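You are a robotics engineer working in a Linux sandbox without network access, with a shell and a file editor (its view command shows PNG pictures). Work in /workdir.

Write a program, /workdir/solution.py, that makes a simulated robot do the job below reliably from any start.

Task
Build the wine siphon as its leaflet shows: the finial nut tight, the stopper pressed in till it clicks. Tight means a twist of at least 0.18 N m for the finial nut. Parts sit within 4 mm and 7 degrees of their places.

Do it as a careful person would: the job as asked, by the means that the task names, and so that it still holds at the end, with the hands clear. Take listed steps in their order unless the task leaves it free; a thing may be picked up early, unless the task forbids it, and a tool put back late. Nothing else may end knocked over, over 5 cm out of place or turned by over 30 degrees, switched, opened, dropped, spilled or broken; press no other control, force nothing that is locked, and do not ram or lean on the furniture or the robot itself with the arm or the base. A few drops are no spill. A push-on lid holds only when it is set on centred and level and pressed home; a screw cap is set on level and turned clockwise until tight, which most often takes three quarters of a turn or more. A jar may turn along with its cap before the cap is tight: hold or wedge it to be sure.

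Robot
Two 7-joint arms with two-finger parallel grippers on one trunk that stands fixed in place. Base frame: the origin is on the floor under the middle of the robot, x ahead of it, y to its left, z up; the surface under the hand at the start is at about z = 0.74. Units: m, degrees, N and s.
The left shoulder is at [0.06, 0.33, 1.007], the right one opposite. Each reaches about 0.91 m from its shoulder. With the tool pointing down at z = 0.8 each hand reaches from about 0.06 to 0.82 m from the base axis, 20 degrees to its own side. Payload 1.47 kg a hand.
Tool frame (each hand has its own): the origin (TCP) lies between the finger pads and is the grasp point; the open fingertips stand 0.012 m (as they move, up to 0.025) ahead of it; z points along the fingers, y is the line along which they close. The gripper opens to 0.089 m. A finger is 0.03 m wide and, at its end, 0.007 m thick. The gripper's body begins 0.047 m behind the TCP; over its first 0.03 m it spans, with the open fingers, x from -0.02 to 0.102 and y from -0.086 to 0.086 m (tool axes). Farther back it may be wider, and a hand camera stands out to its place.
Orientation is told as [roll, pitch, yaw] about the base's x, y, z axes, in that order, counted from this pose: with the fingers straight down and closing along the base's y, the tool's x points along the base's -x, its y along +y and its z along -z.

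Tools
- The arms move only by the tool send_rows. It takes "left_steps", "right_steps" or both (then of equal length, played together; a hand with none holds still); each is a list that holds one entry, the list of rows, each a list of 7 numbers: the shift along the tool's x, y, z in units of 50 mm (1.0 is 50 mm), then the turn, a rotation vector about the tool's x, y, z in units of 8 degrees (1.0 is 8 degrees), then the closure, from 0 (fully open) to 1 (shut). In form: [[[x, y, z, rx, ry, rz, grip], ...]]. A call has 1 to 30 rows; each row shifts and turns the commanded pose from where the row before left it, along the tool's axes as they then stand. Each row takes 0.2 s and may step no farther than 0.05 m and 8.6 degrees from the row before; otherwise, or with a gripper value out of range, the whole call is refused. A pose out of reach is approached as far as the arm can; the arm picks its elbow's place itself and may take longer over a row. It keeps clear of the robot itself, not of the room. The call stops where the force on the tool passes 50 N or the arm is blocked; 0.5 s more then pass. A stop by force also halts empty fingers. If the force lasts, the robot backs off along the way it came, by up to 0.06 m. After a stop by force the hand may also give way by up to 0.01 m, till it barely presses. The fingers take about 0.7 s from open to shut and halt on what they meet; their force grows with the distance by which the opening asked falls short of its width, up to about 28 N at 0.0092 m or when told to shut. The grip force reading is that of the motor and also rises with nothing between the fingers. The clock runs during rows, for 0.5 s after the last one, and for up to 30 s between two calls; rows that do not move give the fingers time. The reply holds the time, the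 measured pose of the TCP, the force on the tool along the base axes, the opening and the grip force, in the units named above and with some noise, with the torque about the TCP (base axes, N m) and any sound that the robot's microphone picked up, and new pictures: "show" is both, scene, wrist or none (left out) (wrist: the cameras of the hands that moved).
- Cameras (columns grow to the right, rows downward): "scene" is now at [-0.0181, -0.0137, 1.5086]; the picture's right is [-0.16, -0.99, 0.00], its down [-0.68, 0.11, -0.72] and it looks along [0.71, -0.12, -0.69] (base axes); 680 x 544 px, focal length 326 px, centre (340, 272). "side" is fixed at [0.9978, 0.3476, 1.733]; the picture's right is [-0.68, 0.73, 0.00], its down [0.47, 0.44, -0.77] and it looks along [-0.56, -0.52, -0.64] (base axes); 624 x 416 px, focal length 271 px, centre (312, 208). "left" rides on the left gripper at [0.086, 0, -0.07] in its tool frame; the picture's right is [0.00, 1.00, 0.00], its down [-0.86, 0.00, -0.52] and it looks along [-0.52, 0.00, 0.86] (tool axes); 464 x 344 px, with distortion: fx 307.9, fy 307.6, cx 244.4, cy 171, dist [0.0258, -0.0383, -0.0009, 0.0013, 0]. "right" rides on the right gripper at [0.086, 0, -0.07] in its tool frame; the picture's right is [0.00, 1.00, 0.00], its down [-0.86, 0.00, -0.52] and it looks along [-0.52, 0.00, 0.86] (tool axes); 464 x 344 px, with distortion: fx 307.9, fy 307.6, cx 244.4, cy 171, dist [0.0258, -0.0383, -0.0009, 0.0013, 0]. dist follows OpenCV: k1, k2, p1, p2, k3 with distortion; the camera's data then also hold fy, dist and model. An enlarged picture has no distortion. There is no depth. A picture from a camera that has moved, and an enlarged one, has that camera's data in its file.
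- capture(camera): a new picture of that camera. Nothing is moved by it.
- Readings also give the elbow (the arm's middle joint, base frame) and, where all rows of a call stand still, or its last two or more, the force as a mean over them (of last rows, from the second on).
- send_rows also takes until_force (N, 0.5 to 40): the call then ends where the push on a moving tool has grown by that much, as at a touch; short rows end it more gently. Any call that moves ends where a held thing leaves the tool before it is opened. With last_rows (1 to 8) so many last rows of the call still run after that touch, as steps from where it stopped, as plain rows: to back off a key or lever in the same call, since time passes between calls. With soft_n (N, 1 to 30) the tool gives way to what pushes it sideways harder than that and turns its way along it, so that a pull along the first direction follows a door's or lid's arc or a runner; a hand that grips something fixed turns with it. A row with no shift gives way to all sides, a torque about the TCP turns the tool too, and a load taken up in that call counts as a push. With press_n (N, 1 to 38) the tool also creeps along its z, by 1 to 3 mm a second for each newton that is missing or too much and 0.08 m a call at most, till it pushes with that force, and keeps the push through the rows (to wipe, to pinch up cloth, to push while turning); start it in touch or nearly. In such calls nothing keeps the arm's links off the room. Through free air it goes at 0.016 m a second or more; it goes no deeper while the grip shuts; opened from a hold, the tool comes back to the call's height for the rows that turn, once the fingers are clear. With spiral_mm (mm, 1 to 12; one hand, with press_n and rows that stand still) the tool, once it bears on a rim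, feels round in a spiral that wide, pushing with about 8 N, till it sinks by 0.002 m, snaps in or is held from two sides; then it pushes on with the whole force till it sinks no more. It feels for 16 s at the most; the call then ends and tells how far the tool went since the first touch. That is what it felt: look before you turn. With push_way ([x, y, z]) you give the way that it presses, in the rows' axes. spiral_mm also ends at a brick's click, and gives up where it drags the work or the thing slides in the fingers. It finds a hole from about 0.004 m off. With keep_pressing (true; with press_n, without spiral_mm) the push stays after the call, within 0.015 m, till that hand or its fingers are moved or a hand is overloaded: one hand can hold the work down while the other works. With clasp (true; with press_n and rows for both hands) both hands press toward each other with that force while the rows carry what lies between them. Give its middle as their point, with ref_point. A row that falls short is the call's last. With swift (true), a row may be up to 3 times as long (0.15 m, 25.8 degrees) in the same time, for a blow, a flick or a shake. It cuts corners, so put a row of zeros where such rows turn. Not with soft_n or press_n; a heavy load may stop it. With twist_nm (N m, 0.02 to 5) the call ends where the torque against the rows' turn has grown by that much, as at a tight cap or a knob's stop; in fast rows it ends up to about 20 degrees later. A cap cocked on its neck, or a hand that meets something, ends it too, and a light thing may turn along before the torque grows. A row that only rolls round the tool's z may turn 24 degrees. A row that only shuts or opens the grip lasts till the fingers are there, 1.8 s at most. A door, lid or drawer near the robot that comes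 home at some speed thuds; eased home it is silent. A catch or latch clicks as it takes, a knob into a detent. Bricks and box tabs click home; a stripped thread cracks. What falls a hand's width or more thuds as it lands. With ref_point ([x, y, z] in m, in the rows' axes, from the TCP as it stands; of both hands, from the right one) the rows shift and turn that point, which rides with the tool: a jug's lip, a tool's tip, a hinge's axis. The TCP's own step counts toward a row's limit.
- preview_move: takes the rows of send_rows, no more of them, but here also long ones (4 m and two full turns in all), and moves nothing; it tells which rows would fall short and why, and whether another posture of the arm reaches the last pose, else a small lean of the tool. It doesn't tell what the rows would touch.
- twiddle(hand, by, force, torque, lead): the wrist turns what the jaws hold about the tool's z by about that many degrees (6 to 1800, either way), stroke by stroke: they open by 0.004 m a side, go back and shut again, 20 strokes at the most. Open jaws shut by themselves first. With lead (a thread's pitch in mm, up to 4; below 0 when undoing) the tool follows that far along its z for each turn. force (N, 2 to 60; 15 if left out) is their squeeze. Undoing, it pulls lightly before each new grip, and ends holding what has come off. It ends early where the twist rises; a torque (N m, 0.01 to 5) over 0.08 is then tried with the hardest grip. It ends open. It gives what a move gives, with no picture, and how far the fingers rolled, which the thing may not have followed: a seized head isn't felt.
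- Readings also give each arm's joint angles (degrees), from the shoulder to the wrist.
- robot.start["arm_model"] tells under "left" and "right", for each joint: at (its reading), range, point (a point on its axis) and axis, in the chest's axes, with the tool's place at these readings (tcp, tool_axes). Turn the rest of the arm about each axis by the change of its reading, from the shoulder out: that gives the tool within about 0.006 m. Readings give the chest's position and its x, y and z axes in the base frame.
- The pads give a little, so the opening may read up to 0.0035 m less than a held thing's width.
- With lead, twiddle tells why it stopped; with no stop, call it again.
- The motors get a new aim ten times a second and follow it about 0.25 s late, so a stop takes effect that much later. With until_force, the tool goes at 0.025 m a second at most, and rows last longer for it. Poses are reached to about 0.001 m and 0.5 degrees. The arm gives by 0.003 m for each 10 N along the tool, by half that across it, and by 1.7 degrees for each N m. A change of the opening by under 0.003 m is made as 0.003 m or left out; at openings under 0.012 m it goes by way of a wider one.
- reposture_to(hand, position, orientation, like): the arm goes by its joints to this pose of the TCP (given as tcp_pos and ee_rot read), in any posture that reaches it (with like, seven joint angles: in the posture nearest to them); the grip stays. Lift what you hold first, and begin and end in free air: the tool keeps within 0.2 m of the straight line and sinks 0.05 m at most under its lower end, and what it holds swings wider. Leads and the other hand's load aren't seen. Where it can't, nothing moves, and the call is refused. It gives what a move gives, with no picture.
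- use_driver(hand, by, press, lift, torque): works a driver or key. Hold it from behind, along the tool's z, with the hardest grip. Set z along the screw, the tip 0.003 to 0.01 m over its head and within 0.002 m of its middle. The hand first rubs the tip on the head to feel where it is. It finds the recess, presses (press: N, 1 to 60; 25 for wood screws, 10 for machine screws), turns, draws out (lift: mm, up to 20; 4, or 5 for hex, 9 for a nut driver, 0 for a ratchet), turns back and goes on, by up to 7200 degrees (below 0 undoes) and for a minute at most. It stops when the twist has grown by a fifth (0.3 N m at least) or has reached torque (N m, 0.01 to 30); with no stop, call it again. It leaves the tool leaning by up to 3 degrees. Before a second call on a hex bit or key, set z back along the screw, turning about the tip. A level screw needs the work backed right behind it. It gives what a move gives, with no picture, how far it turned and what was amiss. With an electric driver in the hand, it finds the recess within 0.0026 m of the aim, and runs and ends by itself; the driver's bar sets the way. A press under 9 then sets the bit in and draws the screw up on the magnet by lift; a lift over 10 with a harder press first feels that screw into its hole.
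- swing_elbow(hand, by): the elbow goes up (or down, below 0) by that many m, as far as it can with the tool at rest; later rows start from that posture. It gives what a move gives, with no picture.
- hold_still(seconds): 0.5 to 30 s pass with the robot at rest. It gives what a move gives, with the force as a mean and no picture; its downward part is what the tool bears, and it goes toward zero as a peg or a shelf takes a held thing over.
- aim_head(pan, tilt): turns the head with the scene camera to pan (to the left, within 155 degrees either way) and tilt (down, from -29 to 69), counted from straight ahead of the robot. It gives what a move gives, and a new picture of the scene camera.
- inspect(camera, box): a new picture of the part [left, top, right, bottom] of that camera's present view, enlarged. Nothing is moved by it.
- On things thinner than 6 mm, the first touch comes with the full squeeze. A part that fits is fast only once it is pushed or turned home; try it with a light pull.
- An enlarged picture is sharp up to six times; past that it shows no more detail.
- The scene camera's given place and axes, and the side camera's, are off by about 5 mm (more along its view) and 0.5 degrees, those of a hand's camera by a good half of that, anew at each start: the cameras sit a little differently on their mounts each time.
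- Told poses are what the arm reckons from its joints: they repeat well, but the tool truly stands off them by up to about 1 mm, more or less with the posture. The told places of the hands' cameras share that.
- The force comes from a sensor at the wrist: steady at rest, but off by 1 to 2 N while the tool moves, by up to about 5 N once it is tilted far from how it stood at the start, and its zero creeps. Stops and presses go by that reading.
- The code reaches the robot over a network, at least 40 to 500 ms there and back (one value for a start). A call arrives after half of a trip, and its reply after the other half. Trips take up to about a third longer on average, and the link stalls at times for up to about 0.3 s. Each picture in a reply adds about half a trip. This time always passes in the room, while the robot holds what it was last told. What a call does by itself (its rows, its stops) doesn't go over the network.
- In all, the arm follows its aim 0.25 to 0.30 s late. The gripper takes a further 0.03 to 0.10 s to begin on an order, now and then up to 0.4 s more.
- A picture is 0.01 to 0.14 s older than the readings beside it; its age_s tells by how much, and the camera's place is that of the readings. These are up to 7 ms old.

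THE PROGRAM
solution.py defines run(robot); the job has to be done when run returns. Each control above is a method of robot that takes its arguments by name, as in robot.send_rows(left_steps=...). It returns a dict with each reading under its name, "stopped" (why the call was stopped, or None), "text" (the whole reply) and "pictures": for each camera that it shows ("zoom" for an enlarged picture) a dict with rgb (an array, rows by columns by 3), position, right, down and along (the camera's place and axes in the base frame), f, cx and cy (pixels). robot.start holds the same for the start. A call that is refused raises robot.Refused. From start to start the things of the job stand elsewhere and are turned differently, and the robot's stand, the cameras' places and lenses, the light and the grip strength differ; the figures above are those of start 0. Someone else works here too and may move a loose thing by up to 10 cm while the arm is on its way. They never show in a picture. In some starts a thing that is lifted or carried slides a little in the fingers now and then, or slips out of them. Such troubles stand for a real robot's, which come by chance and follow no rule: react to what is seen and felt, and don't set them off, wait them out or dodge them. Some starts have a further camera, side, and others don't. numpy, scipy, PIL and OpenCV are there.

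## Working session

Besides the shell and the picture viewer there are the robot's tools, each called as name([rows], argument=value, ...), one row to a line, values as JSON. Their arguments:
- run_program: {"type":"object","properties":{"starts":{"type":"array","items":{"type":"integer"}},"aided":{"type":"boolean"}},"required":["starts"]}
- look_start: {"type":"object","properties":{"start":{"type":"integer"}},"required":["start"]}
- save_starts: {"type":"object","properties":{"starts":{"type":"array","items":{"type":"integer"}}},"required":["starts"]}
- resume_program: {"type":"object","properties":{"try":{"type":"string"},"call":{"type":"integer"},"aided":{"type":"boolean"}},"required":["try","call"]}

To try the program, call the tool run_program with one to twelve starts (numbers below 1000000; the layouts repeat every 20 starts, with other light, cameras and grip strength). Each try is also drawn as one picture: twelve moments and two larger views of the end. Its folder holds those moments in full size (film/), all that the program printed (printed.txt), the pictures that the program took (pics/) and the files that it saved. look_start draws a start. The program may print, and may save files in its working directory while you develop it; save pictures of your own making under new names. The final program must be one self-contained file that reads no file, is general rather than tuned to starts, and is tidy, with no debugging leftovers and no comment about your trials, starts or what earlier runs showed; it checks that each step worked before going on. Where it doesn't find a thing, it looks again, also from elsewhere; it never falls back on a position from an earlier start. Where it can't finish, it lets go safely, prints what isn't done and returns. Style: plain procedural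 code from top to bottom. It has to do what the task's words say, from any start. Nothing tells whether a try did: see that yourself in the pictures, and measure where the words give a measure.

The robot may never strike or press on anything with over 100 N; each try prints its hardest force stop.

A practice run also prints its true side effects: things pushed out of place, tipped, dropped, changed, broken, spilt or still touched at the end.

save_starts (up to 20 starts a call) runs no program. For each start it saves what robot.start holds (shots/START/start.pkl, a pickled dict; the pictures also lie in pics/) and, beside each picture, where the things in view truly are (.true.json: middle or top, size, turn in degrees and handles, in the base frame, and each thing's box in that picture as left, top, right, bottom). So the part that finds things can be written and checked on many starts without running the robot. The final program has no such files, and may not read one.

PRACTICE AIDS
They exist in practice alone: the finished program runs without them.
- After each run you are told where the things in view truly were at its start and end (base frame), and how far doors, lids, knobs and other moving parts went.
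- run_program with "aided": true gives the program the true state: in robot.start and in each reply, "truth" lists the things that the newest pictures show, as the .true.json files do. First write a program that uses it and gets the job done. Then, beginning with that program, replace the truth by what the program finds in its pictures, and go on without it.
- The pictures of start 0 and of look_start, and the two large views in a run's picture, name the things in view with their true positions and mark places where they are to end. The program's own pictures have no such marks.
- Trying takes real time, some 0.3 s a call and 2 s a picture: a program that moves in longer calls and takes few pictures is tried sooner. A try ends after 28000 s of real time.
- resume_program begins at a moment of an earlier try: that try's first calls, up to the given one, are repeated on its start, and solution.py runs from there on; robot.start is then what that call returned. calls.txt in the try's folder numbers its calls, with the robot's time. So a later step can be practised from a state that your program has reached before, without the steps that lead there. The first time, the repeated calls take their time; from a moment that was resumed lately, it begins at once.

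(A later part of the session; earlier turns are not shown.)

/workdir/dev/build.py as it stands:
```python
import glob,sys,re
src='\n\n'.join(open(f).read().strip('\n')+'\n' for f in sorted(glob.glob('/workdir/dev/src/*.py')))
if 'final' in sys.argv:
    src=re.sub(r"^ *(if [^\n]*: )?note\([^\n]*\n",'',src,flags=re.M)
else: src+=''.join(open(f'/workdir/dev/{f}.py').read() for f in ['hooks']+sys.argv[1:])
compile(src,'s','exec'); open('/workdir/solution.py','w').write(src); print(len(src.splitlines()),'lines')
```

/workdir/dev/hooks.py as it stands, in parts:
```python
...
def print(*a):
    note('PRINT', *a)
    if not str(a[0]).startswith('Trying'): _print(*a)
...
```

View /tmp/a.png

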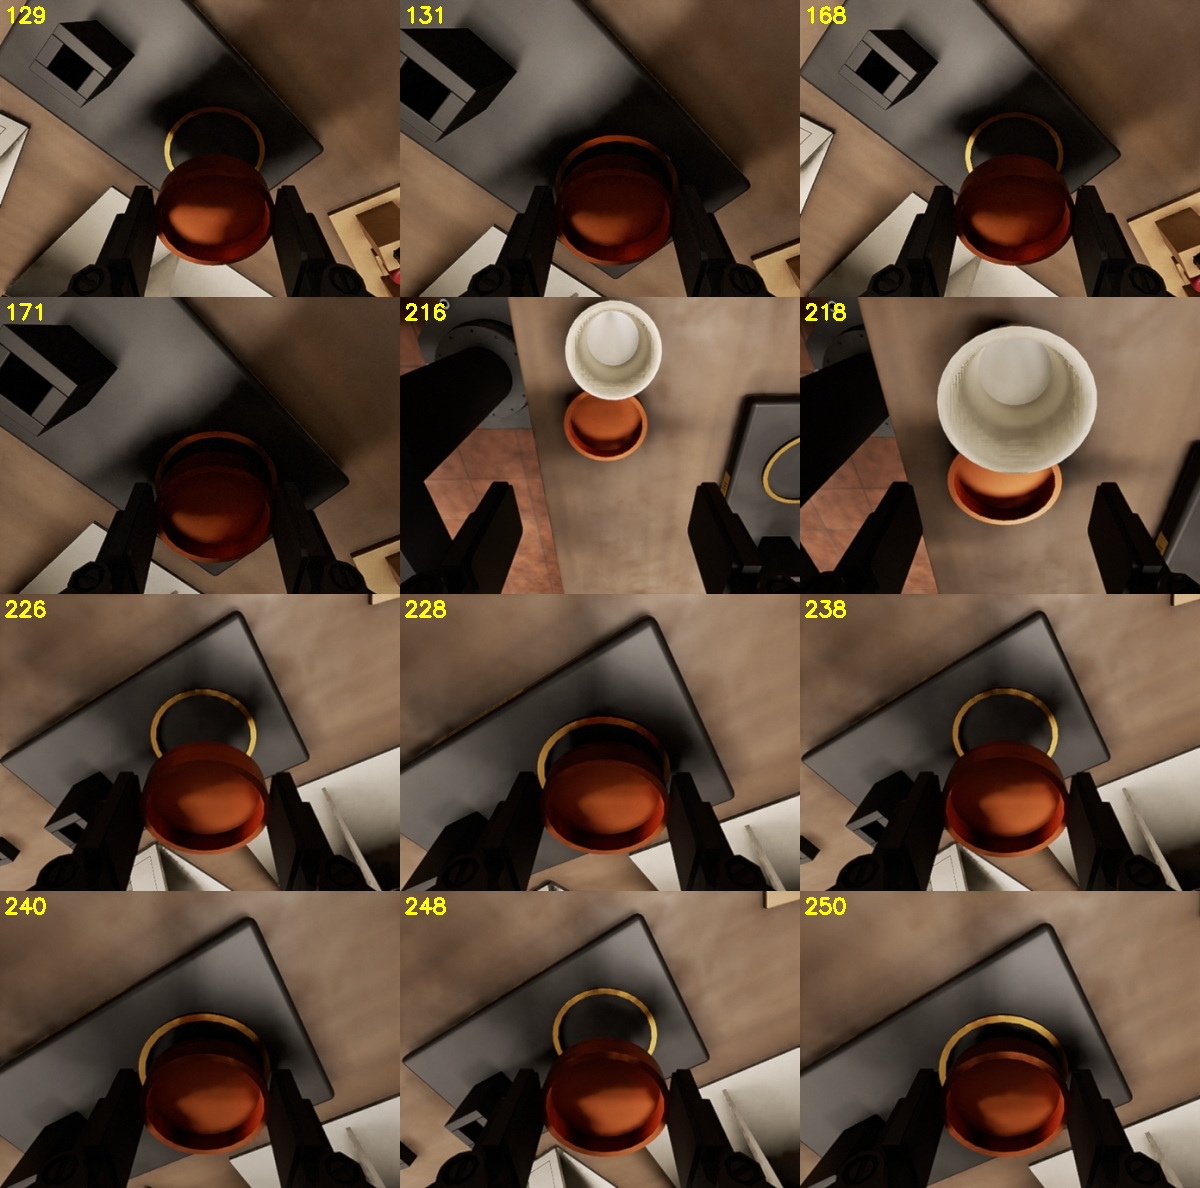

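View /tmp/b.png

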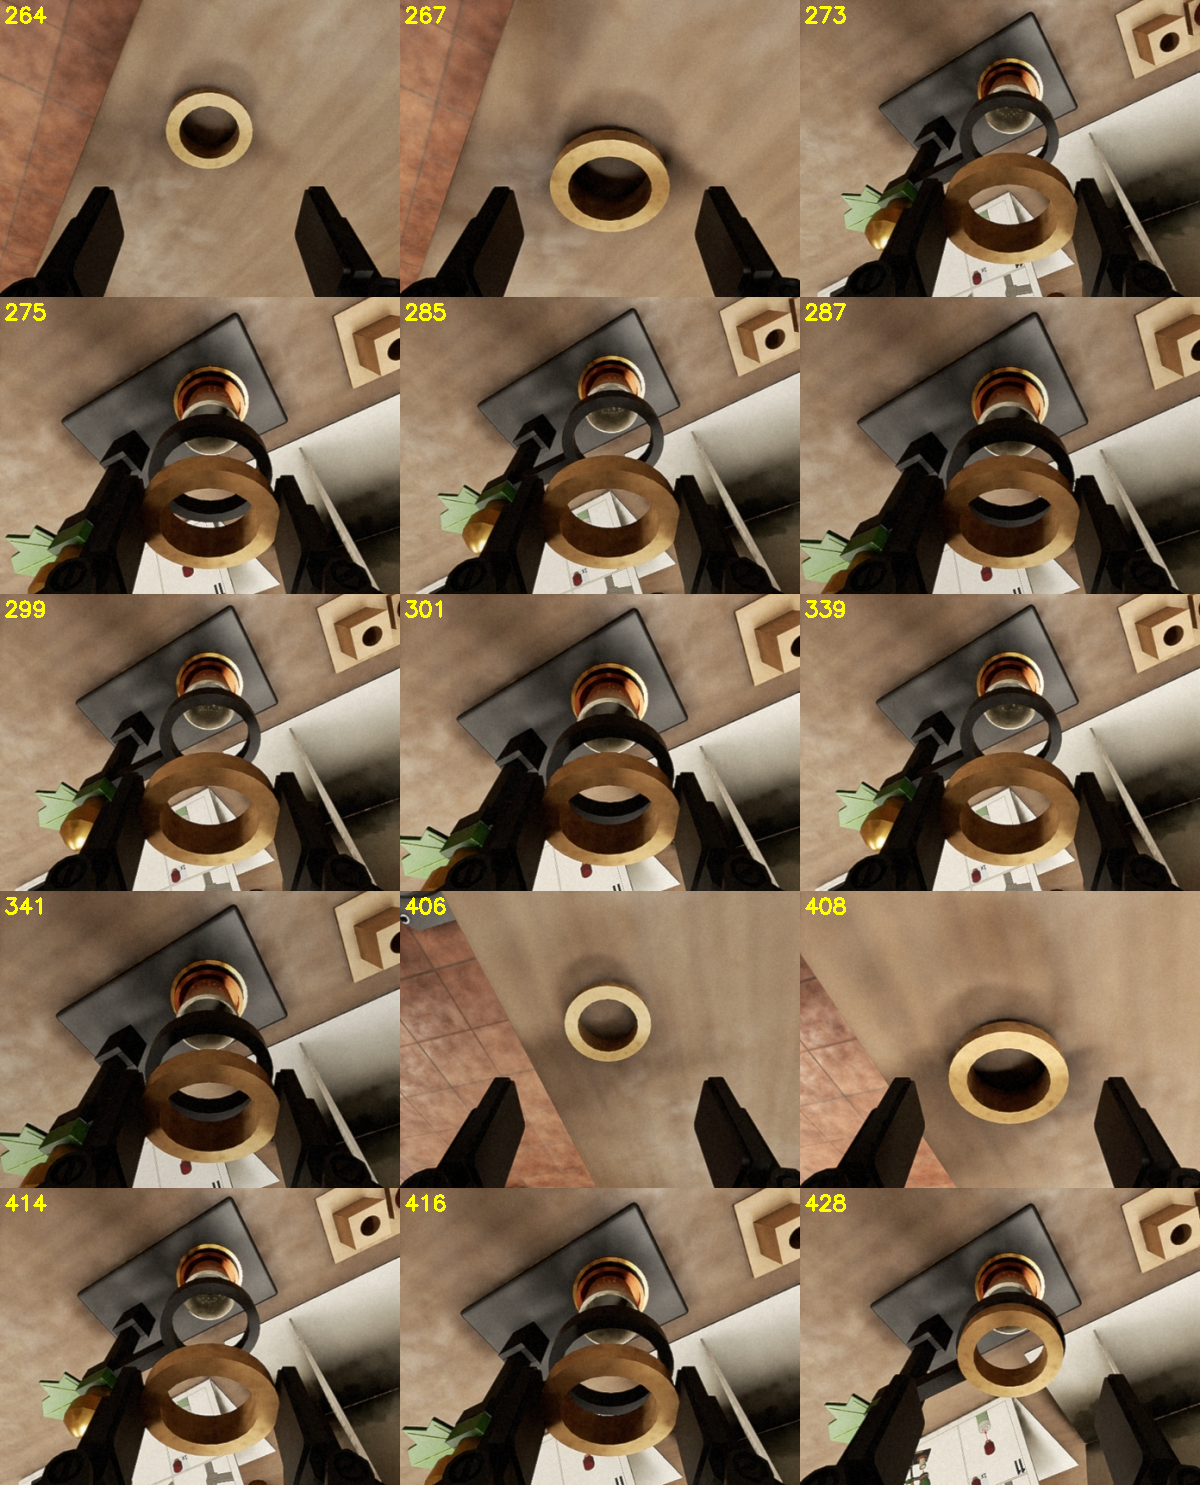

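View /tmp/c.png

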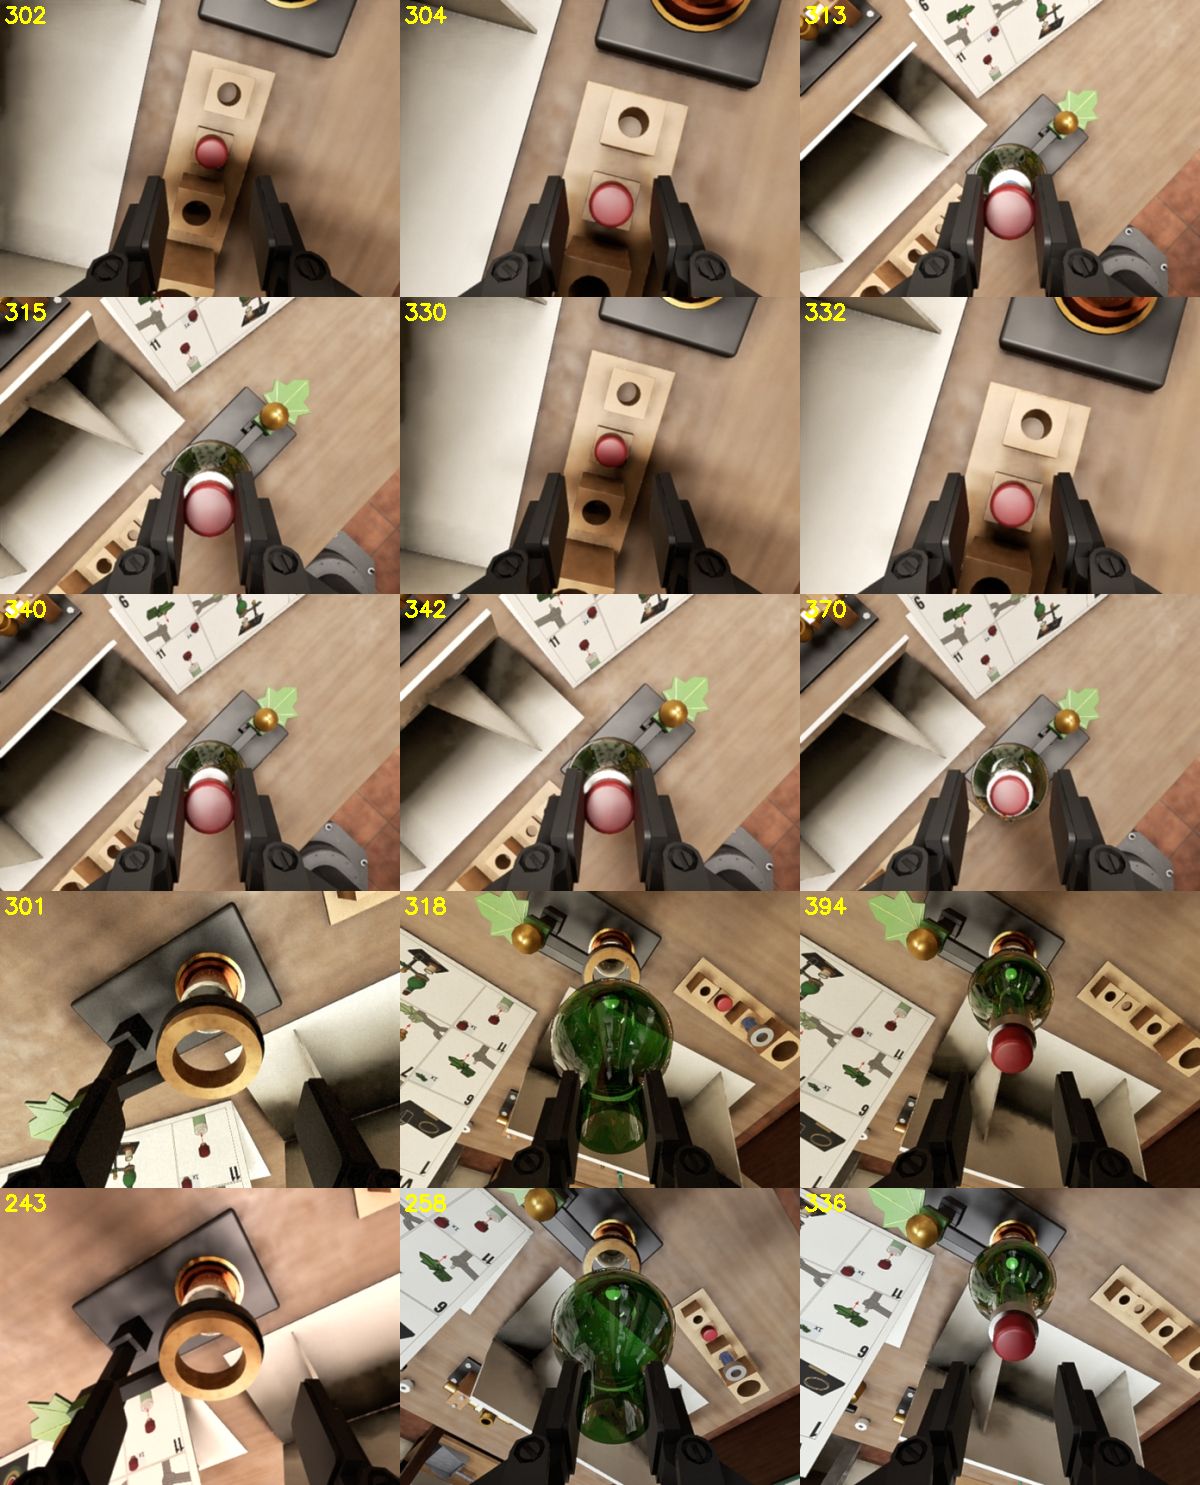

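```bash
cd /workdir/dev; python3 build.py; tail -3 ../solution.py
```

```text
1905 lines
def let_go(hand):
    name = ARMS[hand]['holds']; _let_go(hand)
    if name in PLAY: _stack('after let go')
```

run_program(starts=[502,504,513,515,525], aided=true)

```text
start 502: the program ran to its end; ended at 1020 s after 391 calls; force stops 0; side effects: none; picture: runs/036_start502/film.png
truly, at the start (base frame, m): copper drip dish middle [0.354, 0.126, 0.747], turned 99.0 degrees; stoneware tasting cup middle [0.424, 0.245, 0.764], turned 48.0 degrees; square iron post middle [0.51, 0.129, 0.813], turned -95.0 degrees; ring arm middle [0.403, -0.231, 0.746], turned 96.0 degrees; iron vine leaf middle [0.389, -0.059, 0.746], turned 163.0 degrees; cork ring middle [0.454, -0.498, 0.749], turned 151.0 degrees; siphon flask middle [0.524, 0.303, 0.823], turned 85.0 degrees; ice tube middle [0.517, 0.223, 0.786], turned 85.0 degrees; finial nut middle [0.508, -0.378, 0.753], turned -90.0 degrees; tube stopper middle [0.514, 0.176, 0.757], turned 85.0 degrees; parts holder middle [0.517, 0.221, 0.768], turned -95.0 degrees; siphon foot middle [0.53, -0.09, 0.768], turned -90.0 degrees; tap leaflet middle [0.711, 0.13, 0.873], turned 90.0 degrees; siphon leaflet middle [0.707, -0.348, 0.873], turned -88.0 degrees
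truly, at the end (base frame, m): copper drip dish middle [0.53, -0.051, 0.763], turned 99.0 degrees; stoneware tasting cup middle [0.529, -0.05, 0.784], turned 47.0 degrees; square iron post middle [0.53, -0.139, 0.824], turned -90.0 degrees; ring arm middle [0.53, -0.083, 0.863], turned -90.0 degrees; iron vine leaf middle [0.53, -0.164, 0.876], turned -90.0 degrees; cork ring middle [0.53, -0.05, 0.87], turned -172.0 degrees; siphon flask middle [0.53, -0.051, 0.906], turned 75.0 degrees; ice tube middle [0.529, -0.05, 0.954], turned 44.0 degrees; finial nut middle [0.53, -0.138, 0.899], turned 118.0 degrees; tube stopper middle [0.529, -0.05, 0.998], turned 45.0 degrees; parts holder middle [0.517, 0.221, 0.768], turned -95.0 degrees; basket pin middle [0.585, -0.62, 0.769], turned 90.0 degrees; siphon leaflet middle [0.707, -0.348, 0.873], turned -88.0 degrees
The siphon is built.

start 504: the program ran to its end; ended at 882 s after 338 calls; force stops 0; side effects: none; picture: runs/036_start504/film.png
truly, at the start (base frame, m): copper drip dish middle [0.415, 0.24, 0.747], turned -102.0 degrees; stoneware tasting cup middle [0.458, 0.054, 0.764], turned -5.0 degrees; square iron post middle [0.54, 0.121, 0.813], turned -90.0 degrees; ring arm middle [0.59, -0.491, 0.746], turned -57.0 degrees; iron vine leaf middle [0.365, -0.385, 0.746], turned 93.0 degrees; cork ring middle [0.496, -0.28, 0.749], turned -49.0 degrees; siphon flask middle [0.541, 0.296, 0.823], turned 90.0 degrees; ice tube middle [0.54, 0.216, 0.786], turned 90.0 degrees; finial nut middle [0.488, -0.411, 0.753], turned -80.0 degrees; tube stopper middle [0.54, 0.169, 0.757], turned 90.0 degrees; siphon foot middle [0.53, -0.09, 0.768], turned -90.0 degrees; parts holder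 middle [0.54, 0.213, 0.768], turned -90.0 degrees; tap leaflet middle [0.711, 0.13, 0.873], turned 90.0 degrees
truly, at the end (base frame, m): copper drip dish middle [0.53, -0.05, 0.763], turned -117.0 degrees; stoneware tasting cup middle [0.529, -0.05, 0.784], turned -5.0 degrees; square iron post middle [0.53, -0.139, 0.824], turned -90.0 degrees; ring arm middle [0.53, -0.083, 0.863], turned -91.0 degrees; iron vine leaf middle [0.529, -0.164, 0.876], turned -91.0 degrees; cork ring middle [0.53, -0.05, 0.87], turned -47.0 degrees; siphon flask middle [0.529, -0.05, 0.906], turned 75.0 degrees; ice tube middle [0.527, -0.05, 0.954], turned 60.0 degrees; finial nut middle [0.529, -0.138, 0.899], turned 171.0 degrees; tube stopper middle [0.527, -0.049, 0.998], turned 45.0 degrees; parts holder middle [0.54, 0.213, 0.768], turned -90.0 degrees; basket pin middle [0.585, -0.62, 0.769], turned 90.0 degrees
The siphon is built.

start 513: the program ran to its end; ended at 759 s after 327 calls; force stops 0; side effects: none; picture: runs/036_start513/film.png
truly, at the start (base frame, m): copper drip dish middle [0.517, -0.017, 0.747], turned -135.0 degrees; stoneware tasting cup middle [0.497, 0.148, 0.764], turned -35.0 degrees; square iron post middle [0.653, 0.145, 0.813], turned -92.0 degrees; ring arm middle [0.673, -0.293, 0.746], turned -61.0 degrees; iron vine leaf middle [0.514, -0.2, 0.746], turned 18.0 degrees; cork ring middle [0.496, -0.337, 0.749], turned 166.0 degrees; siphon flask middle [0.658, 0.32, 0.823], turned 88.0 degrees; ice tube middle [0.656, 0.24, 0.786], turned 88.0 degrees; finial nut middle [0.601, -0.183, 0.753], turned -174.0 degrees; tube stopper middle [0.655, 0.193, 0.757], turned 88.0 degrees; siphon foot middle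 [0.63, -0.04, 0.768], turned -90.0 degrees; parts holder middle [0.656, 0.237, 0.768], turned -92.0 degrees
truly, at the end (base frame, m): copper drip dish middle [0.631, 0.0, 0.763], turned -135.0 degrees; stoneware tasting cup middle [0.629, 0.0, 0.784], turned -35.0 degrees; square iron post middle [0.63, -0.089, 0.824], turned -90.0 degrees; ring arm middle [0.63, -0.034, 0.863], turned -90.0 degrees; iron vine leaf middle [0.63, -0.114, 0.876], turned -91.0 degrees; cork ring middle [0.63, 0.0, 0.87], turned -163.0 degrees; siphon flask middle [0.63, -0.001, 0.906], turned 57.0 degrees; ice tube middle [0.629, -0.001, 0.954], turned 45.0 degrees; finial nut middle [0.63, -0.088, 0.899], turned -37.0 degrees; tube stopper middle [0.629, -0.001, 0.998], turned 105.0 degrees
The siphon is built.

start 515: the program ran to its end; ended at 1032 s after 356 calls; force stops 0; side effects: none; picture: runs/036_start515/film.png
truly, at the start (base frame, m): copper drip dish middle [0.405, 0.076, 0.747], turned -122.0 degrees; stoneware tasting cup middle [0.383, 0.193, 0.764], turned -143.0 degrees; square iron post middle [0.482, 0.25, 0.813], turned -104.0 degrees; ring arm middle [0.539, -0.19, 0.746], turned 83.0 degrees; iron vine leaf middle [0.384, -0.239, 0.746], turned 172.0 degrees; cork ring middle [0.434, -0.412, 0.749], turned -177.0 degrees; siphon flask middle [0.525, 0.42, 0.823], turned 76.0 degrees; ice tube middle [0.505, 0.342, 0.786], turned 76.0 degrees; finial nut middle [0.439, -0.103, 0.753], turned -84.0 degrees; tube stopper middle [0.494, 0.297, 0.757], turned 76.0 degrees; siphon foot middle [0.53, 0.06, 0.768], turned -90.0 degrees; siphon leaflet middle [0.748, -0.187, 0.873], turned -78.0 degrees; parts holder middle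 [0.505, 0.34, 0.768], turned -104.0 degrees; tap leaflet middle [0.711, 0.28, 0.873], turned 90.0 degrees
truly, at the end (base frame, m): copper drip dish middle [0.531, 0.1, 0.763], turned -122.0 degrees; stoneware tasting cup middle [0.53, 0.099, 0.784], turned -141.0 degrees; square iron post middle [0.53, 0.011, 0.824], turned -90.0 degrees; ring arm middle [0.53, 0.067, 0.863], turned -91.0 degrees; iron vine leaf middle [0.53, -0.014, 0.876], turned -90.0 degrees; cork ring middle [0.531, 0.1, 0.87], turned -145.0 degrees; siphon flask middle [0.531, 0.099, 0.906], turned 75.0 degrees; ice tube middle [0.531, 0.098, 0.954], turned 75.0 degrees; finial nut middle [0.53, 0.012, 0.899], turned 125.0 degrees; tube stopper middle [0.531, 0.099, 0.998], turned 60.0 degrees; parts holder middle [0.504, 0.34, 0.768], turned -104.0 degrees; basket pin middle [0.585, -0.47, 0.769], turned 90.0 degrees; basket pin middle [0.585, -0.52, 0.769], turned 90.0 degrees; pin block middle [0.585, -0.495, 0.751], turned 90.0 degrees; spindle wing nut middle [0.585, -0.62, 0.752], turned 90.0 degrees
The siphon is built.

start 525: the program ran to its end; ended at 950 s after 345 calls; force stops 0; side effects: none; picture: runs/036_start525/film.png
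truly, at the start (base frame, m): copper drip dish middle [0.537, 0.154, 0.747], turned -25.0 degrees; stoneware tasting cup middle [0.534, 0.268, 0.764], turned 179.0 degrees; square iron post middle [0.698, 0.052, 0.813], turned -89.0 degrees; ring arm middle [0.615, -0.289, 0.746], turned -84.0 degrees; iron vine leaf middle [0.571, 0.061, 0.746], turned 166.0 degrees; cork ring middle [0.582, -0.523, 0.749], turned 50.0 degrees; siphon flask middle [0.695, 0.227, 0.823], turned 91.0 degrees; ice tube middle [0.696, 0.147, 0.786], turned 91.0 degrees; finial nut middle [0.548, -0.398, 0.753], turned -71.0 degrees; tube stopper middle [0.697, 0.1, 0.757], turned 91.0 degrees; parts holder middle [0.696, 0.144, 0.768], turned -89.0 degrees; siphon foot middle [0.68, -0.09, 0.768], turned -90.0 degrees
truly, at the end (base frame, m): copper drip dish middle [0.68, -0.049, 0.763], turned -40.0 degrees; stoneware tasting cup middle [0.679, -0.05, 0.784], turned 150.0 degrees; square iron post middle [0.68, -0.139, 0.824], turned -90.0 degrees; ring arm middle [0.681, -0.083, 0.863], turned -91.0 degrees; iron vine leaf middle [0.68, -0.164, 0.876], turned -91.0 degrees; cork ring middle [0.681, -0.05, 0.87], turned 3.0 degrees; siphon flask middle [0.681, -0.051, 0.906], turned 44.0 degrees; ice tube middle [0.681, -0.05, 0.954], turned 121.0 degrees; finial nut middle [0.68, -0.138, 0.899], turned -140.0 degrees; tube stopper middle [0.681, -0.05, 0.998], turned 121.0 degrees
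The siphon is built.
```

```bash
cd /workdir/runs; grep -E "TROUBLE|STOP" 036*/log.txt | cut -c1-170; echo; sed -n '/plan dish/,/sits dish/p' 036_start515/log.txt | tail -60 | cut -c1-170
```

```text
036_start502/log.txt:  77.8 L10 TROUBLE nut the nut is not where it should be
036_start502/log.txt: 321.7 L32 TROUBLE post the post has slipped
036_start502/log.txt: 687.3 L51 STOP twiddle the twist at the wrist rose to the torque asked for
036_start502/log.txt: 727.2 L54 STOP send_rows stopped in row 9 (right hand): the held thing left the tool; the commanded pose is now the measured one
036_start502/log.txt: 729.8 L54 TROUBLE cork the right hand was stopped: stopped in row 9 (right hand): the held thing left the tool; the commanded pose is now the measur
036_start504/log.txt:  82.9 L10 TROUBLE nut the nut is not where it should be
036_start504/log.txt: 636.3 L52 STOP twiddle the twist at the wrist rose to the torque asked for
036_start513/log.txt: 520.8 L45 STOP twiddle the twist at the wrist rose to the torque asked for
036_start515/log.txt:  86.7 L10 TROUBLE nut the nut is not where it should be
036_start515/log.txt: 315.5 L32 STOP send_rows stopped in row 10 (left hand): the held thing left the tool; the commanded pose is now the measured one
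036_start515/log.txt: 318.3 L32 TROUBLE post the left hand was stopped: stopped in row 10 (left hand): the held thing left the tool; the commanded pose is now the measure
036_start515/log.txt: 741.9 L57 STOP twiddle the twist at the wrist rose to the torque asked for
036_start525/log.txt:  99.7 L10 STOP send_rows stopped in row 7 (right hand): the held thing left the tool; the commanded pose is now the measured one
036_start525/log.txt: 101.8 L10 TROUBLE nut the right hand was stopped: stopped in row 7 (right hand): the held thing left the tool; the commanded pose is now the measure
036_start525/log.txt: 101.8 L10 STOP send_rows stopped in row 2 (right hand): the held thing left the tool; the commanded pose is now the measured one
036_start525/log.txt: 642.5 L46 STOP twiddle the twist at the wrist rose to the torque asked for

 198.2 L20 plan dish right [  0.404   0.076   0.767 -15.      0.   ] [  0.53    0.101   0.783 -15.105   0.   ] [-2.5  0.  17.2] [0.     0.     0.0095] 0.076
 204.5 L21 refit dish 0.92 [-0.9  0.3  0. ] [0. 0. 0.]
 204.5 L21       true err dish [ 0.6 -0.6  0. ] tilt 0.0 0
 207.6 L22 refit dish 0.94 [-0.4  0.3  0. ] [0. 0. 0.]
 207.6 L22       true err dish [ 0.3 -0.3  0. ] tilt 0.0 0
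 207.6 L22 refit dish 0.9 [-0.2  0.2  0. ] [0. 0. 0.]
 207.6 L22       true err dish [ 0.4 -0.4  0. ] tilt 0.0 0
 221.0 L22 gripped dish 0.0563 [-0.1 -0.1  2.1  0.2 -0.4] [  44.   29.    6.  114.   -5.   37. -111.] [ 0.19 -0.19  1.24]
 224.7 L23 refit dish 0.79 [-0.2  0.1 -0.2] [-0.   0.2  0. ]
 224.7 L23       true err dish [ 0.4 -0.3 -0.6] tilt 0.3 0
 224.7 L23 refit foot 0.77 [-1.7  0.1  0. ] [ 0.   0.  -0.1]
 224.7 L23       true err foot [0.7 0.  0. ] tilt 0.0 0
 228.0 L24 refit dish 0.83 [-0.1  0.1 -0.2] [-0.   0.2  0. ]
 228.0 L24       true err dish [-0.2  0.6 -0. ] tilt 0.3 0
 228.0 L24 refit foot 0.77 [-0.5  0.3  0. ] [0.  0.  0.1]
 228.0 L24       true err foot [0.3 0.4 0. ] tilt 0.0 0
 228.0 L24 refit foot 0.72 [-0.2  0.1  0. ] [0.  0.  0.1]
 228.0 L24       true err foot [0.5 0.1 0. ] tilt 0.0 0
 228.0 L24 insert dish
 238.8 L24 lower 3 True 0.4 [0.  0.4 0.7]
 243.1 L25 refit dish 0.84 [ 0.8 -0.2  0. ] [-0.1  0.1  0. ]
 243.1 L25       true err dish [ 0.3 -0.1  0. ] tilt 0.1 0
 243.1 L25 refit dish 0.84 [ 0.6 -0.1  0.4] [-0.1  0.1 -0. ]
 243.1 L25       true err dish [0.1 0.  0.4] tilt 0.1 0
 243.1 L25 sits dish 0.84 [ 0.8 -0.2  0. ] 0.1 True
```

```bash
cd /workdir/runs; sed -n '/plan flask/,$p' 036_start504/log.txt | grep -v "refit holder" | cut -c1-210 | head -90
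```

```text
 703.8 L58 plan flask left [ 0.538  0.296  0.903 44.871  0.   ] [ 0.529 -0.048  0.986 29.96   0.   ] [ 0.   0.  13.3] [0.    0.    0.144] 0.052
 710.6 L59       true err holder [-0.1  0.8 -0.2] tilt 0.0 0
 710.6 L59 refit flask 0.71 [ 0.   0.5 -0. ] [-0.2  0.1  0. ]
 710.6 L59       true err flask [-0.5  0.4 -0.3] tilt 0.2 0
 713.4 L60       true err holder [ 0.2  0.7 -0.2] tilt 0.0 0
 713.4 L60       true err holder [ 0.1  0.7 -0.2] tilt 0.0 0
 713.4 L60 refit flask 0.73 [0.1 0.3 0. ] [-0.   0.1 -0. ]
 713.4 L60       true err flask [-0.3  0.4 -0.3] tilt 0.3 0
 721.0 L60 gripped flask 0.0303 [ 0.1  0.2  0.6 -0.1 -0.2] [  44.    8.  -41.  120.    7.   53. -136.] [0.14 0.3  1.29]
 729.7 L61 refit flask 0.73 [0.  0.2 0.2] [0.1 0.3 0. ]
 729.7 L61       true err flask [ 0.5  0.1 -0.6] tilt 0.3 0
 729.7 L61 refit flask 0.73 [-0.1  0.1  0.3] [0.1 0.4 0. ]
 729.7 L61       true err flask [ 0.4 -0.  -0.5] tilt 0.3 0
 729.7 L61 refit flask 0.73 [-0.1  0.1  0.3] [0.1 0.4 0.1]
 729.7 L61       true err flask [ 0.4 -0.  -0.5] tilt 0.3 0
 729.7 L61 refit flask 0.73 [-0.1  0.1  0.4] [0.1 0.4 0.2]
 729.7 L61       true err flask [ 0.3 -0.  -0.4] tilt 0.3 0
 729.7 L61 refit foot 0.65 [ 1.9 -1.1  0. ] [0.  0.  0.2]
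 729.7 L61       true err foot [-0.4  0.4  0. ] tilt 0.0 0
 729.7 L61 refit cork 0.73 [-0.5  0.1  0. ] [ 0.  -0.1  0. ]
 729.7 L61       true err cork [0.1 0.6 0. ] tilt 0.6 1
 733.0 L62 refit flask 0.68 [0.1 0.3 0.3] [0.1 0.2 0. ]
 733.0 L62       true err flask [0.7 1.  0.3] tilt 0.2 0
 733.0 L62 refit flask 0.68 [-0.1  0.2  0.5] [0.  0.2 0.1]
 733.0 L62       true err flask [0.5 0.9 0.5] tilt 0.2 0
 733.0 L62 refit flask 0.68 [-0.1  0.2  0.5] [0.1 0.2 0.2]
 733.0 L62       true err flask [0.5 0.9 0.5] tilt 0.2 0
 733.0 L62 refit flask 0.69 [-0.1  0.2  0.5] [0.1 0.2 0.3]
 733.0 L62       true err flask [0.5 1.  0.5] tilt 0.2 0
 733.0 L62 refit foot 0.66 [0.1 0.1 0. ] [ 0.   0.  -0.1]
 733.0 L62       true err foot [-0.3  0.5  0. ] tilt 0.0 0
 733.0 L62 refit foot 0.66 [0.1 0.1 0. ] [ 0.   0.  -0.1]
 733.0 L62       true err foot [-0.3  0.4  0. ] tilt 0.0 0
 733.0 L62 refit cork 0.71 [-0.3  0.   0. ] [ 0.  -0.2 -0. ]
 733.0 L62       true err cork [0.1 0.7 0. ] tilt 0.5 1
 733.0 L62 insert flask
 746.8 L62 lower 3 True 0.2 [0.2 0.1 2.1]
 746.8 L62     stack before centre {'cork': ([0, 0], 0), 'flask': ([0, 0], 0)} tcp [530.9 -50.1 985.6]
 746.8 L62 centre flask [-3.3  0.6]
 748.9 L62     stack after centre {'cork': ([0, 1], 1), 'flask': ([-1, 0], 0)} tcp [529.8 -49.8 985.9]
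 753.5 L62     stack after let go {'cork': ([0, 1], 1), 'flask': ([-1, 0], 1)} tcp [ 528.7  -49.2 1038.8]
 753.5 L63 refit flask 0.71 [-0.6 -0.5 -0. ] [-0.6  0.1 -0. ]
 753.5 L63       true err flask [ 0.6  1.1 -0. ] tilt 0.6 1
 753.5 L63 refit flask 0.7 [-0.4 -0.6 -0.8] [-0.8  0.1 -0. ]
 753.5 L63       true err flask [ 0.8  1.2 -0.8] tilt 0.8 1
 753.5 L63 sits flask 0.71 [-0.6 -0.5 -0. ] 0.6 True
 753.5 L63 plan tube left [ 0.541  0.217  0.844 29.547 11.   ] [ 0.531 -0.048  1.012  0.056 11.   ] [ 5.   0.  21.5] [0.    0.    0.077] 0.048
 759.7 L64       true err holder [ 0.1  0.7 -0.2] tilt 0.0 0
 759.7 L64 refit tube 0.76 [0.2 0.2 0. ] [ 0.1  0.  -0. ]
 759.7 L64       true err tube [0.3 0.4 0. ] tilt 0.1 0
 762.6 L65       true err holder [ 0.3  0.9 -0.2] tilt 0.0 0
 762.6 L65       true err holder [ 0.2  0.8 -0.2] tilt 0.0 0
 762.6 L65 refit tube 0.79 [0.1 0.  0. ] [0.  0.1 0. ]
 762.6 L65       true err tube [0.4 0.6 0. ] tilt 0.1 0
 769.4 L65 gripped tube 0.0316 [0.1 0.1 1.4 0.1 0.2] [  51.   13.  -36.  129.   -0.   33. -134.] [0.15 0.27 1.28]
 777.7 L66 refit tube 0.82 [-0.1 -0.  -0.1] [-0.1  0.   0. ]
 777.7 L66       true err tube [0.5 0.  0.2] tilt 0.2 0
 777.7 L66 refit foot 0.71 [-0.7 -0.2  0. ] [0.  0.  0.2]
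 777.7 L66       true err foot [-1.   0.2  0. ] tilt 0.0 0
 777.7 L66 refit flask 0.71 [-0.  0.  0.] [0.  0.1 0. ]
 777.7 L66       true err flask [-0.4  0.9 -0. ] tilt 0.7 1
 780.6 L67 refit tube 0.75 [ 0.1 -0.   0.2] [ 0.1 -0.1  0. ]
 780.6 L67       true err tube [0.8 0.6 0.2] tilt 0.0 0
 780.6 L67 refit tube 0.75 [-0.1  0.   0.3] [ 0.1 -0.1  0. ]
 780.6 L67       true err tube [0.7 0.6 0.3] tilt 0.0 0
 780.6 L67 refit tube 0.75 [-0.1 -0.   0.3] [ 0.  -0.1  0. ]
 780.6 L67       true err tube [0.6 0.6 0.3] tilt 0.1 0
 780.6 L67 refit tube 0.74 [-0.1  0.   0.3] [ 0.1 -0.1  0.1]
 780.6 L67       true err tube [0.6 0.7 0.3] tilt 0.0 0
 780.6 L67 refit foot 0.66 [-0.1  0.1  0. ] [ 0.   0.  -0.1]
 780.6 L67       true err foot [-1.   0.2  0. ] tilt 0.0 0
 780.6 L67 refit foot 0.68 [0.  0.1 0. ] [ 0.   0.  -0.1]
 780.6 L67       true err foot [-0.9  0.2  0. ] tilt 0.0 0
 780.6 L67 refit flask 0.74 [-0.  -0.1  0. ] [-0.  0.  0.]
 780.6 L67       true err flask [-0.4  0.9 -0. ] tilt 0.7 1
 780.6 L67 insert tube
 796.6 L67 lower 3 True 0.3 [-0.1  0.3  0.9]
 796.6 L67     stack before centre {'cork': ([0, 1], 1), 'flask': ([-1, 0], 1), 'tube': ([-3, 1], 0)} tcp [ 528.2  -48.8 1010.8]
 796.6 L67 centre tube [ 0.2 -0.4]
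 796.6 L67     stack after centre {'cork': ([0, 1], 1), 'flask': ([-1, 0], 1), 'tube': ([-3, 1], 0)} tcp [ 528.2  -48.8 1010.8]
 804.2 L67     stack after let go {'cork': ([0, 1], 1), 'flask': ([-1, 0], 1), 'tube': ([-3, 1], 1)} tcp [ 530.3  -49.7 1053.4]
 804.2 L68 refit tube 0.88 [-1.1 -0.6 -0. ] [-0.2 -0.5 -0. ]
 804.2 L68       true err tube [ 0.5  0.3 -0. ] tilt 0.6 1
 804.2 L68 refit tube 0.88 [-0.8 -1.2 -0.6] [-0.6 -0.5  0. ]
 804.2 L68       true err tube [ 0.7  0.  -0.6] tilt 0.8 1
 804.2 L68 sits tube 0.88 [-1.1 -0.6 -0. ] 0.6 True
 804.2 L68 plan stopper left [ 0.54   0.17   0.782 74.635  0.   ] [ 0.527 -0.049  1.025 30.15   0.   ] [ 0.   0.  19.2] [0.    0.    0.018] 0.04
 810.6 L69       true err holder [ 0.7  0.8 -0.2] tilt 0.0 0
 810.6 L69 refit stopper 0.92 [-0.1 -0.1 -0. ] [0. 0. 0.]
 810.6 L69       true err stopper [0.3 0.4 0.5] tilt 0.0 0
```

```bash
cd /workdir/runs; sed -n 68,110p 035_start515/calls.txt | tr '\n' ';'; echo; ls 035_start515/pics | sed -n 1,6p; cat 035_start515/pics/106_zoom.json; echo; sed -n 215,262p 035_start513/calls.txt | tr '\n' ';'; echo; cat 035_start513/pics/275_zoom.json; echo;  sed -n 255,290p 035_start525/calls.txt | tr '\n' ';'; cat 035_start525/pics/315_zoom.json; grep -n "note(" ../dev/src/50_steps.py | cut -c1-200
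```

```text
68 186.0 s preview_move;69 189.3 s send_rows;70 189.6 s inspect;71 192.2 s send_rows;72 192.7 s inspect;73 195.1 s send_rows;74 197.1 s send_rows;75 199.0 s send_rows;76 201.0 s send_rows;77 203.9 s send_rows;78 205.8 s send_rows;79 209.0 s send_rows;80 212.4 s send_rows;81 212.8 s inspect;82 215.5 s send_rows;83 215.9 s inspect;84 218.4 s send_rows;85 220.3 s send_rows;86 222.2 s send_rows;87 224.0 s send_rows;88 226.1 s send_rows;89 228.9 s send_rows;90 230.9 s send_rows;91 231.3 s inspect;92 234.2 s send_rows;93 234.5 s inspect;94 237.2 s send_rows;95 239.2 s send_rows;96 241.2 s send_rows;97 243.2 s send_rows;98 245.0 s send_rows;99 246.9 s send_rows;100 249.0 s send_rows;101 251.8 s send_rows;102 253.7 s send_rows;103 254.1 s inspect;104 257.0 s send_rows;105 257.4 s inspect;106 260.0 s send_rows;107 261.9 s send_rows;108 263.8 s send_rows;109 265.8 s send_rows;110 267.5 s send_rows;
000_left.json
000_left.png
000_right.json
000_right.png
000_scene.json
000_scene.png
{"position": [0.4702, 0.0379, 0.8683], "right": [-0.7095, 0.7047, -0.0043], "down": [0.6003, 0.6075, 0.5203], "along": [0.3693, 0.3666, -0.854], "f": 304.9, "cx": 245.8, "cy": 172.4, "age_s": 0.035}
215 535.0 s send_rows;216 565.6 s twiddle;217 571.8 s send_rows;218 585.0 s twiddle;219 586.2 s send_rows;220 588.8 s send_rows;221 588.9 s inspect;222 589.9 s preview_move;223 593.6 s send_rows;224 593.7 s inspect;225 595.8 s send_rows;226 595.9 s inspect;227 597.7 s send_rows;228 600.3 s send_rows;229 601.7 s send_rows;230 603.8 s send_rows;231 610.0 s send_rows;232 610.1 s inspect;233 612.5 s send_rows;234 612.5 s inspect;235 615.2 s send_rows;236 617.6 s send_rows;237 619.1 s send_rows;238 620.5 s send_rows;239 621.9 s send_rows;240 623.7 s send_rows;241 626.2 s send_rows;242 627.8 s send_rows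;243 627.8 s inspect;244 630.1 s send_rows;245 630.2 s inspect;246 632.5 s send_rows;247 634.1 s send_rows;248 635.7 s send_rows;249 637.3 s send_rows;250 639.6 s send_rows;251 641.0 s send_rows;252 642.4 s send_rows;253 643.8 s send_rows;254 645.6 s send_rows;255 648.1 s send_rows;256 649.7 s send_rows;257 649.7 s inspect;258 652.1 s send_rows;259 652.2 s inspect;260 654.4 s send_rows;261 656.6 s send_rows;262 658.1 s send_rows;
{"position": [0.5499, 0.0446, 0.9806], "right": [0.4939, 0.8695, 0.0003], "down": [0.7465, -0.4242, 0.5126], "along": [0.4459, -0.2529, -0.8586], "f": 304.9, "cx": 245.8, "cy": 172.4, "age_s": 0.019}
255 755.2 s inspect;256 756.6 s preview_move;257 760.4 s send_rows;258 760.8 s inspect;259 763.7 s send_rows;260 764.1 s inspect;261 766.7 s send_rows;262 768.7 s send_rows;263 770.6 s send_rows;264 772.6 s send_rows;265 775.8 s send_rows;266 777.4 s send_rows;267 780.5 s send_rows;268 785.7 s send_rows;269 786.1 s inspect;270 788.9 s send_rows;271 789.3 s inspect;272 792.2 s send_rows;273 795.8 s send_rows;274 797.1 s send_rows;275 799.8 s send_rows;276 804.4 s send_rows;277 806.3 s send_rows;278 808.3 s send_rows;279 814.1 s send_rows;280 819.3 s send_rows;281 821.1 s send_rows;282 823.7 s send_rows;283 824.8 s preview_move;284 827.3 s send_rows;285 827.7 s inspect;286 830.6 s send_rows;287 831.0 s inspect;288 833.6 s send_rows;289 835.6 s send_rows;290 838.8 s send_rows;{"position": [0.698, -0.0683, 1.1521], "right": [-0.7154, -0.6988, -0.0035], "down": [-0.698, 0.7148, -0.0445], "along": [0.0336, -0.0294, -0.999], "f": 304.9, "cx": 245.8, "cy": 172.4, "age_s": 0.043}61:        note('reposture', hand, reading(hand, 'joint angles'))
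155:    note('refit', name, round(share, 2), ((carry(where, about) - carry(PLACES[name], about)) * 1000).round(1), Rotation.from_matrix(where[:3, :3] @ PLACES[name][:3, :3].T).as_rotvec(degrees=True).
213:                note('plan', name, hand, plan.grasp.round(3), plan.release.round(3), (plan.spot * 1000).round(1), plan.grip.point, plan.grip.opening)
258:    note('gripped', name, gap, (stance_error(hand, stance) * [1000, 1000, 1000, 1, 1]).round(1), reading(hand, 'joint angles').round(), reading(hand, 'elbow').round(2))
282:            if slid_share > share + 0.1: note('SLID', name)
309:            note('lower', limit, False)
312:        note('lower', limit, True, round(short * 1000, 1), force.round(1))
318:            note('rock')
327:    note('stud', round(share, 2), ((where - seat_of('nut'))[:2, 3] * 1000).round(1))
360:            note('insert', name)
380:    note('centre', name, (off * 1000).round(1))
462:    note('drag', name, hand, stance.round(3), way.round(3))
515:        note('twiddle', rolled, stopped, reading(hand, 'finger_gap'), ((arm['stance'] - start) * [1000, 1000, 1000, 1, 1]).round(1))
538:    note('press', (reading(hand, 'wrist_force') - calm).round(1), (stance_error(hand, start) * [1000, 1000, 1000, 1, 1]).round(1), clicked())
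573:        note('sits', name, round(max(share, far_share), 2), ((PLACES[name] - expected)[:3, 3] * 1000).round(1), round(angle_between(PLACES[name][:3, 2], [0, 0, 1]), 1), in_seat(name))
668:            note('TROUBLE', name, trouble)
```

```bash
cd /workdir; cat > dev/x_peek.py <<'E'
import numpy as np, pickle
def run(robot):
    s = robot.start
    for hand in ('left', 'right'):
        r = robot.capture(camera=hand)
        if r[hand + '_gripper_force'] > 5:
            print(hand, r[hand + '_tcp_pos'], r[hand + '_ee_rot'], r[hand + '_finger_gap'], r[hand + '_gripper_force'], r[hand + '_wrist_force'])
            for t in r.get('truth') or []:
                if any(k in t['name'] for k in ('dish', 'cork', 'stopper', 'tube', 'finial')): print(t['name'], t['centre'], t['tilt'], t.get('size'))
    print(s.get('text', '')[:260])
E
cp dev/x_peek.py solution.py
```

```text
(no output)
```

resume_program(try="035_start515", call=85, aided=true)

```text
start 515: the program crashed; ended at 221 s after 1 calls; force stops 0; side effects: ws dish is still touched; picture: runs/037_start515/film.png
truly, at the start (base frame, m): copper drip dish middle [0.405, 0.076, 0.747], turned -122.0 degrees; stoneware tasting cup middle [0.383, 0.193, 0.764], turned -143.0 degrees; square iron post middle [0.482, 0.25, 0.813], turned -104.0 degrees; ring arm middle [0.539, -0.19, 0.746], turned 83.0 degrees; iron vine leaf middle [0.384, -0.239, 0.746], turned 172.0 degrees; cork ring middle [0.434, -0.412, 0.749], turned -177.0 degrees; siphon flask middle [0.525, 0.42, 0.823], turned 76.0 degrees; ice tube middle [0.505, 0.342, 0.786], turned 76.0 degrees; finial nut middle [0.439, -0.103, 0.753], turned -84.0 degrees; tube stopper middle [0.494, 0.297, 0.757], turned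 76.0 degrees; siphon foot middle [0.53, 0.06, 0.768], turned -90.0 degrees; siphon leaflet middle [0.748, -0.187, 0.873], turned -78.0 degrees; parts holder middle [0.505, 0.34, 0.768], turned -104.0 degrees; tap leaflet middle [0.711, 0.28, 0.873], turned 90.0 degrees
truly, at the end (base frame, m): copper drip dish middle [0.532, 0.102, 0.768], turned -136.0 degrees; stoneware tasting cup middle [0.383, 0.193, 0.764], turned -143.0 degrees; square iron post middle [0.482, 0.25, 0.813], turned -104.0 degrees; ring arm middle [0.539, -0.19, 0.746], turned 83.0 degrees; iron vine leaf middle [0.384, -0.239, 0.746], turned 172.0 degrees; cork ring middle [0.434, -0.412, 0.749], turned -177.0 degrees; siphon flask middle [0.525, 0.42, 0.823], turned 76.0 degrees; ice tube middle [0.505, 0.342, 0.786], turned 76.0 degrees; finial nut middle [0.412, -0.127, 0.757], turned -60.0 degrees; tube stopper middle [0.494, 0.297, 0.757], turned 76.0 degrees; siphon foot middle [0.53, 0.06, 0.768], turned -90.0 degrees; parts holder middle [0.505, 0.34, 0.768], turned -104.0 degrees; tap leaflet middle [0.711, 0.28, 0.873], turned 90.0 degrees; siphon leaflet middle [0.748, -0.187, 0.873], turned -78.0 degrees; basket pin middle [0.585, -0.47, 0.769], turned 90.0 degrees; basket pin middle [0.585, -0.52, 0.769], turned 90.0 degrees
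Traceback (most recent call last):
  File "solution.py", line 6, in run
    if r[hand + '_gripper_force'] > 5:
       ~^^^^^^^^^^^^^^^^^^^^^^^^^
KeyError: 'left_gripper_force'
```

resume_program(try="035_start515", call=88, aided=true)

```text
start 515: the program crashed; ended at 227 s after 1 calls; force stops 0; side effects: ws dish is still touched; picture: runs/038_start515/film.png
truly, at the start (base frame, m): copper drip dish middle [0.405, 0.076, 0.747], turned -122.0 degrees; stoneware tasting cup middle [0.383, 0.193, 0.764], turned -143.0 degrees; square iron post middle [0.482, 0.25, 0.813], turned -104.0 degrees; ring arm middle [0.539, -0.19, 0.746], turned 83.0 degrees; iron vine leaf middle [0.384, -0.239, 0.746], turned 172.0 degrees; cork ring middle [0.434, -0.412, 0.749], turned -177.0 degrees; siphon flask middle [0.525, 0.42, 0.823], turned 76.0 degrees; ice tube middle [0.505, 0.342, 0.786], turned 76.0 degrees; finial nut middle [0.439, -0.103, 0.753], turned -84.0 degrees; tube stopper middle [0.494, 0.297, 0.757], turned 76.0 degrees; siphon foot middle [0.53, 0.06, 0.768], turned -90.0 degrees; siphon leaflet middle [0.748, -0.187, 0.873], turned -78.0 degrees; parts holder middle [0.505, 0.34, 0.768], turned -104.0 degrees; tap leaflet middle [0.711, 0.28, 0.873], turned 90.0 degrees
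truly, at the end (base frame, m): copper drip dish middle [0.532, 0.102, 0.77], turned -136.0 degrees; stoneware tasting cup middle [0.383, 0.193, 0.764], turned -143.0 degrees; square iron post middle [0.482, 0.25, 0.813], turned -104.0 degrees; ring arm middle [0.539, -0.19, 0.746], turned 83.0 degrees; iron vine leaf middle [0.384, -0.239, 0.746], turned 172.0 degrees; cork ring middle [0.434, -0.412, 0.749], turned -177.0 degrees; siphon flask middle [0.525, 0.42, 0.823], turned 76.0 degrees; ice tube middle [0.505, 0.342, 0.786], turned 76.0 degrees; finial nut middle [0.412, -0.127, 0.757], turned -60.0 degrees; tube stopper middle [0.494, 0.297, 0.757], turned 76.0 degrees; siphon foot middle [0.53, 0.06, 0.768], turned -90.0 degrees; parts holder middle [0.505, 0.34, 0.768], turned -104.0 degrees; tap leaflet middle [0.711, 0.28, 0.873], turned 90.0 degrees; siphon leaflet middle [0.748, -0.187, 0.873], turned -78.0 degrees; basket pin middle [0.585, -0.47, 0.769], turned 90.0 degrees; basket pin middle [0.585, -0.52, 0.769], turned 90.0 degrees
Traceback (most recent call last):
  File "solution.py", line 6, in run
    if r[hand + '_gripper_force'] > 5:
       ~^^^^^^^^^^^^^^^^^^^^^^^^^
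KeyError: 'left_gripper_force'
```

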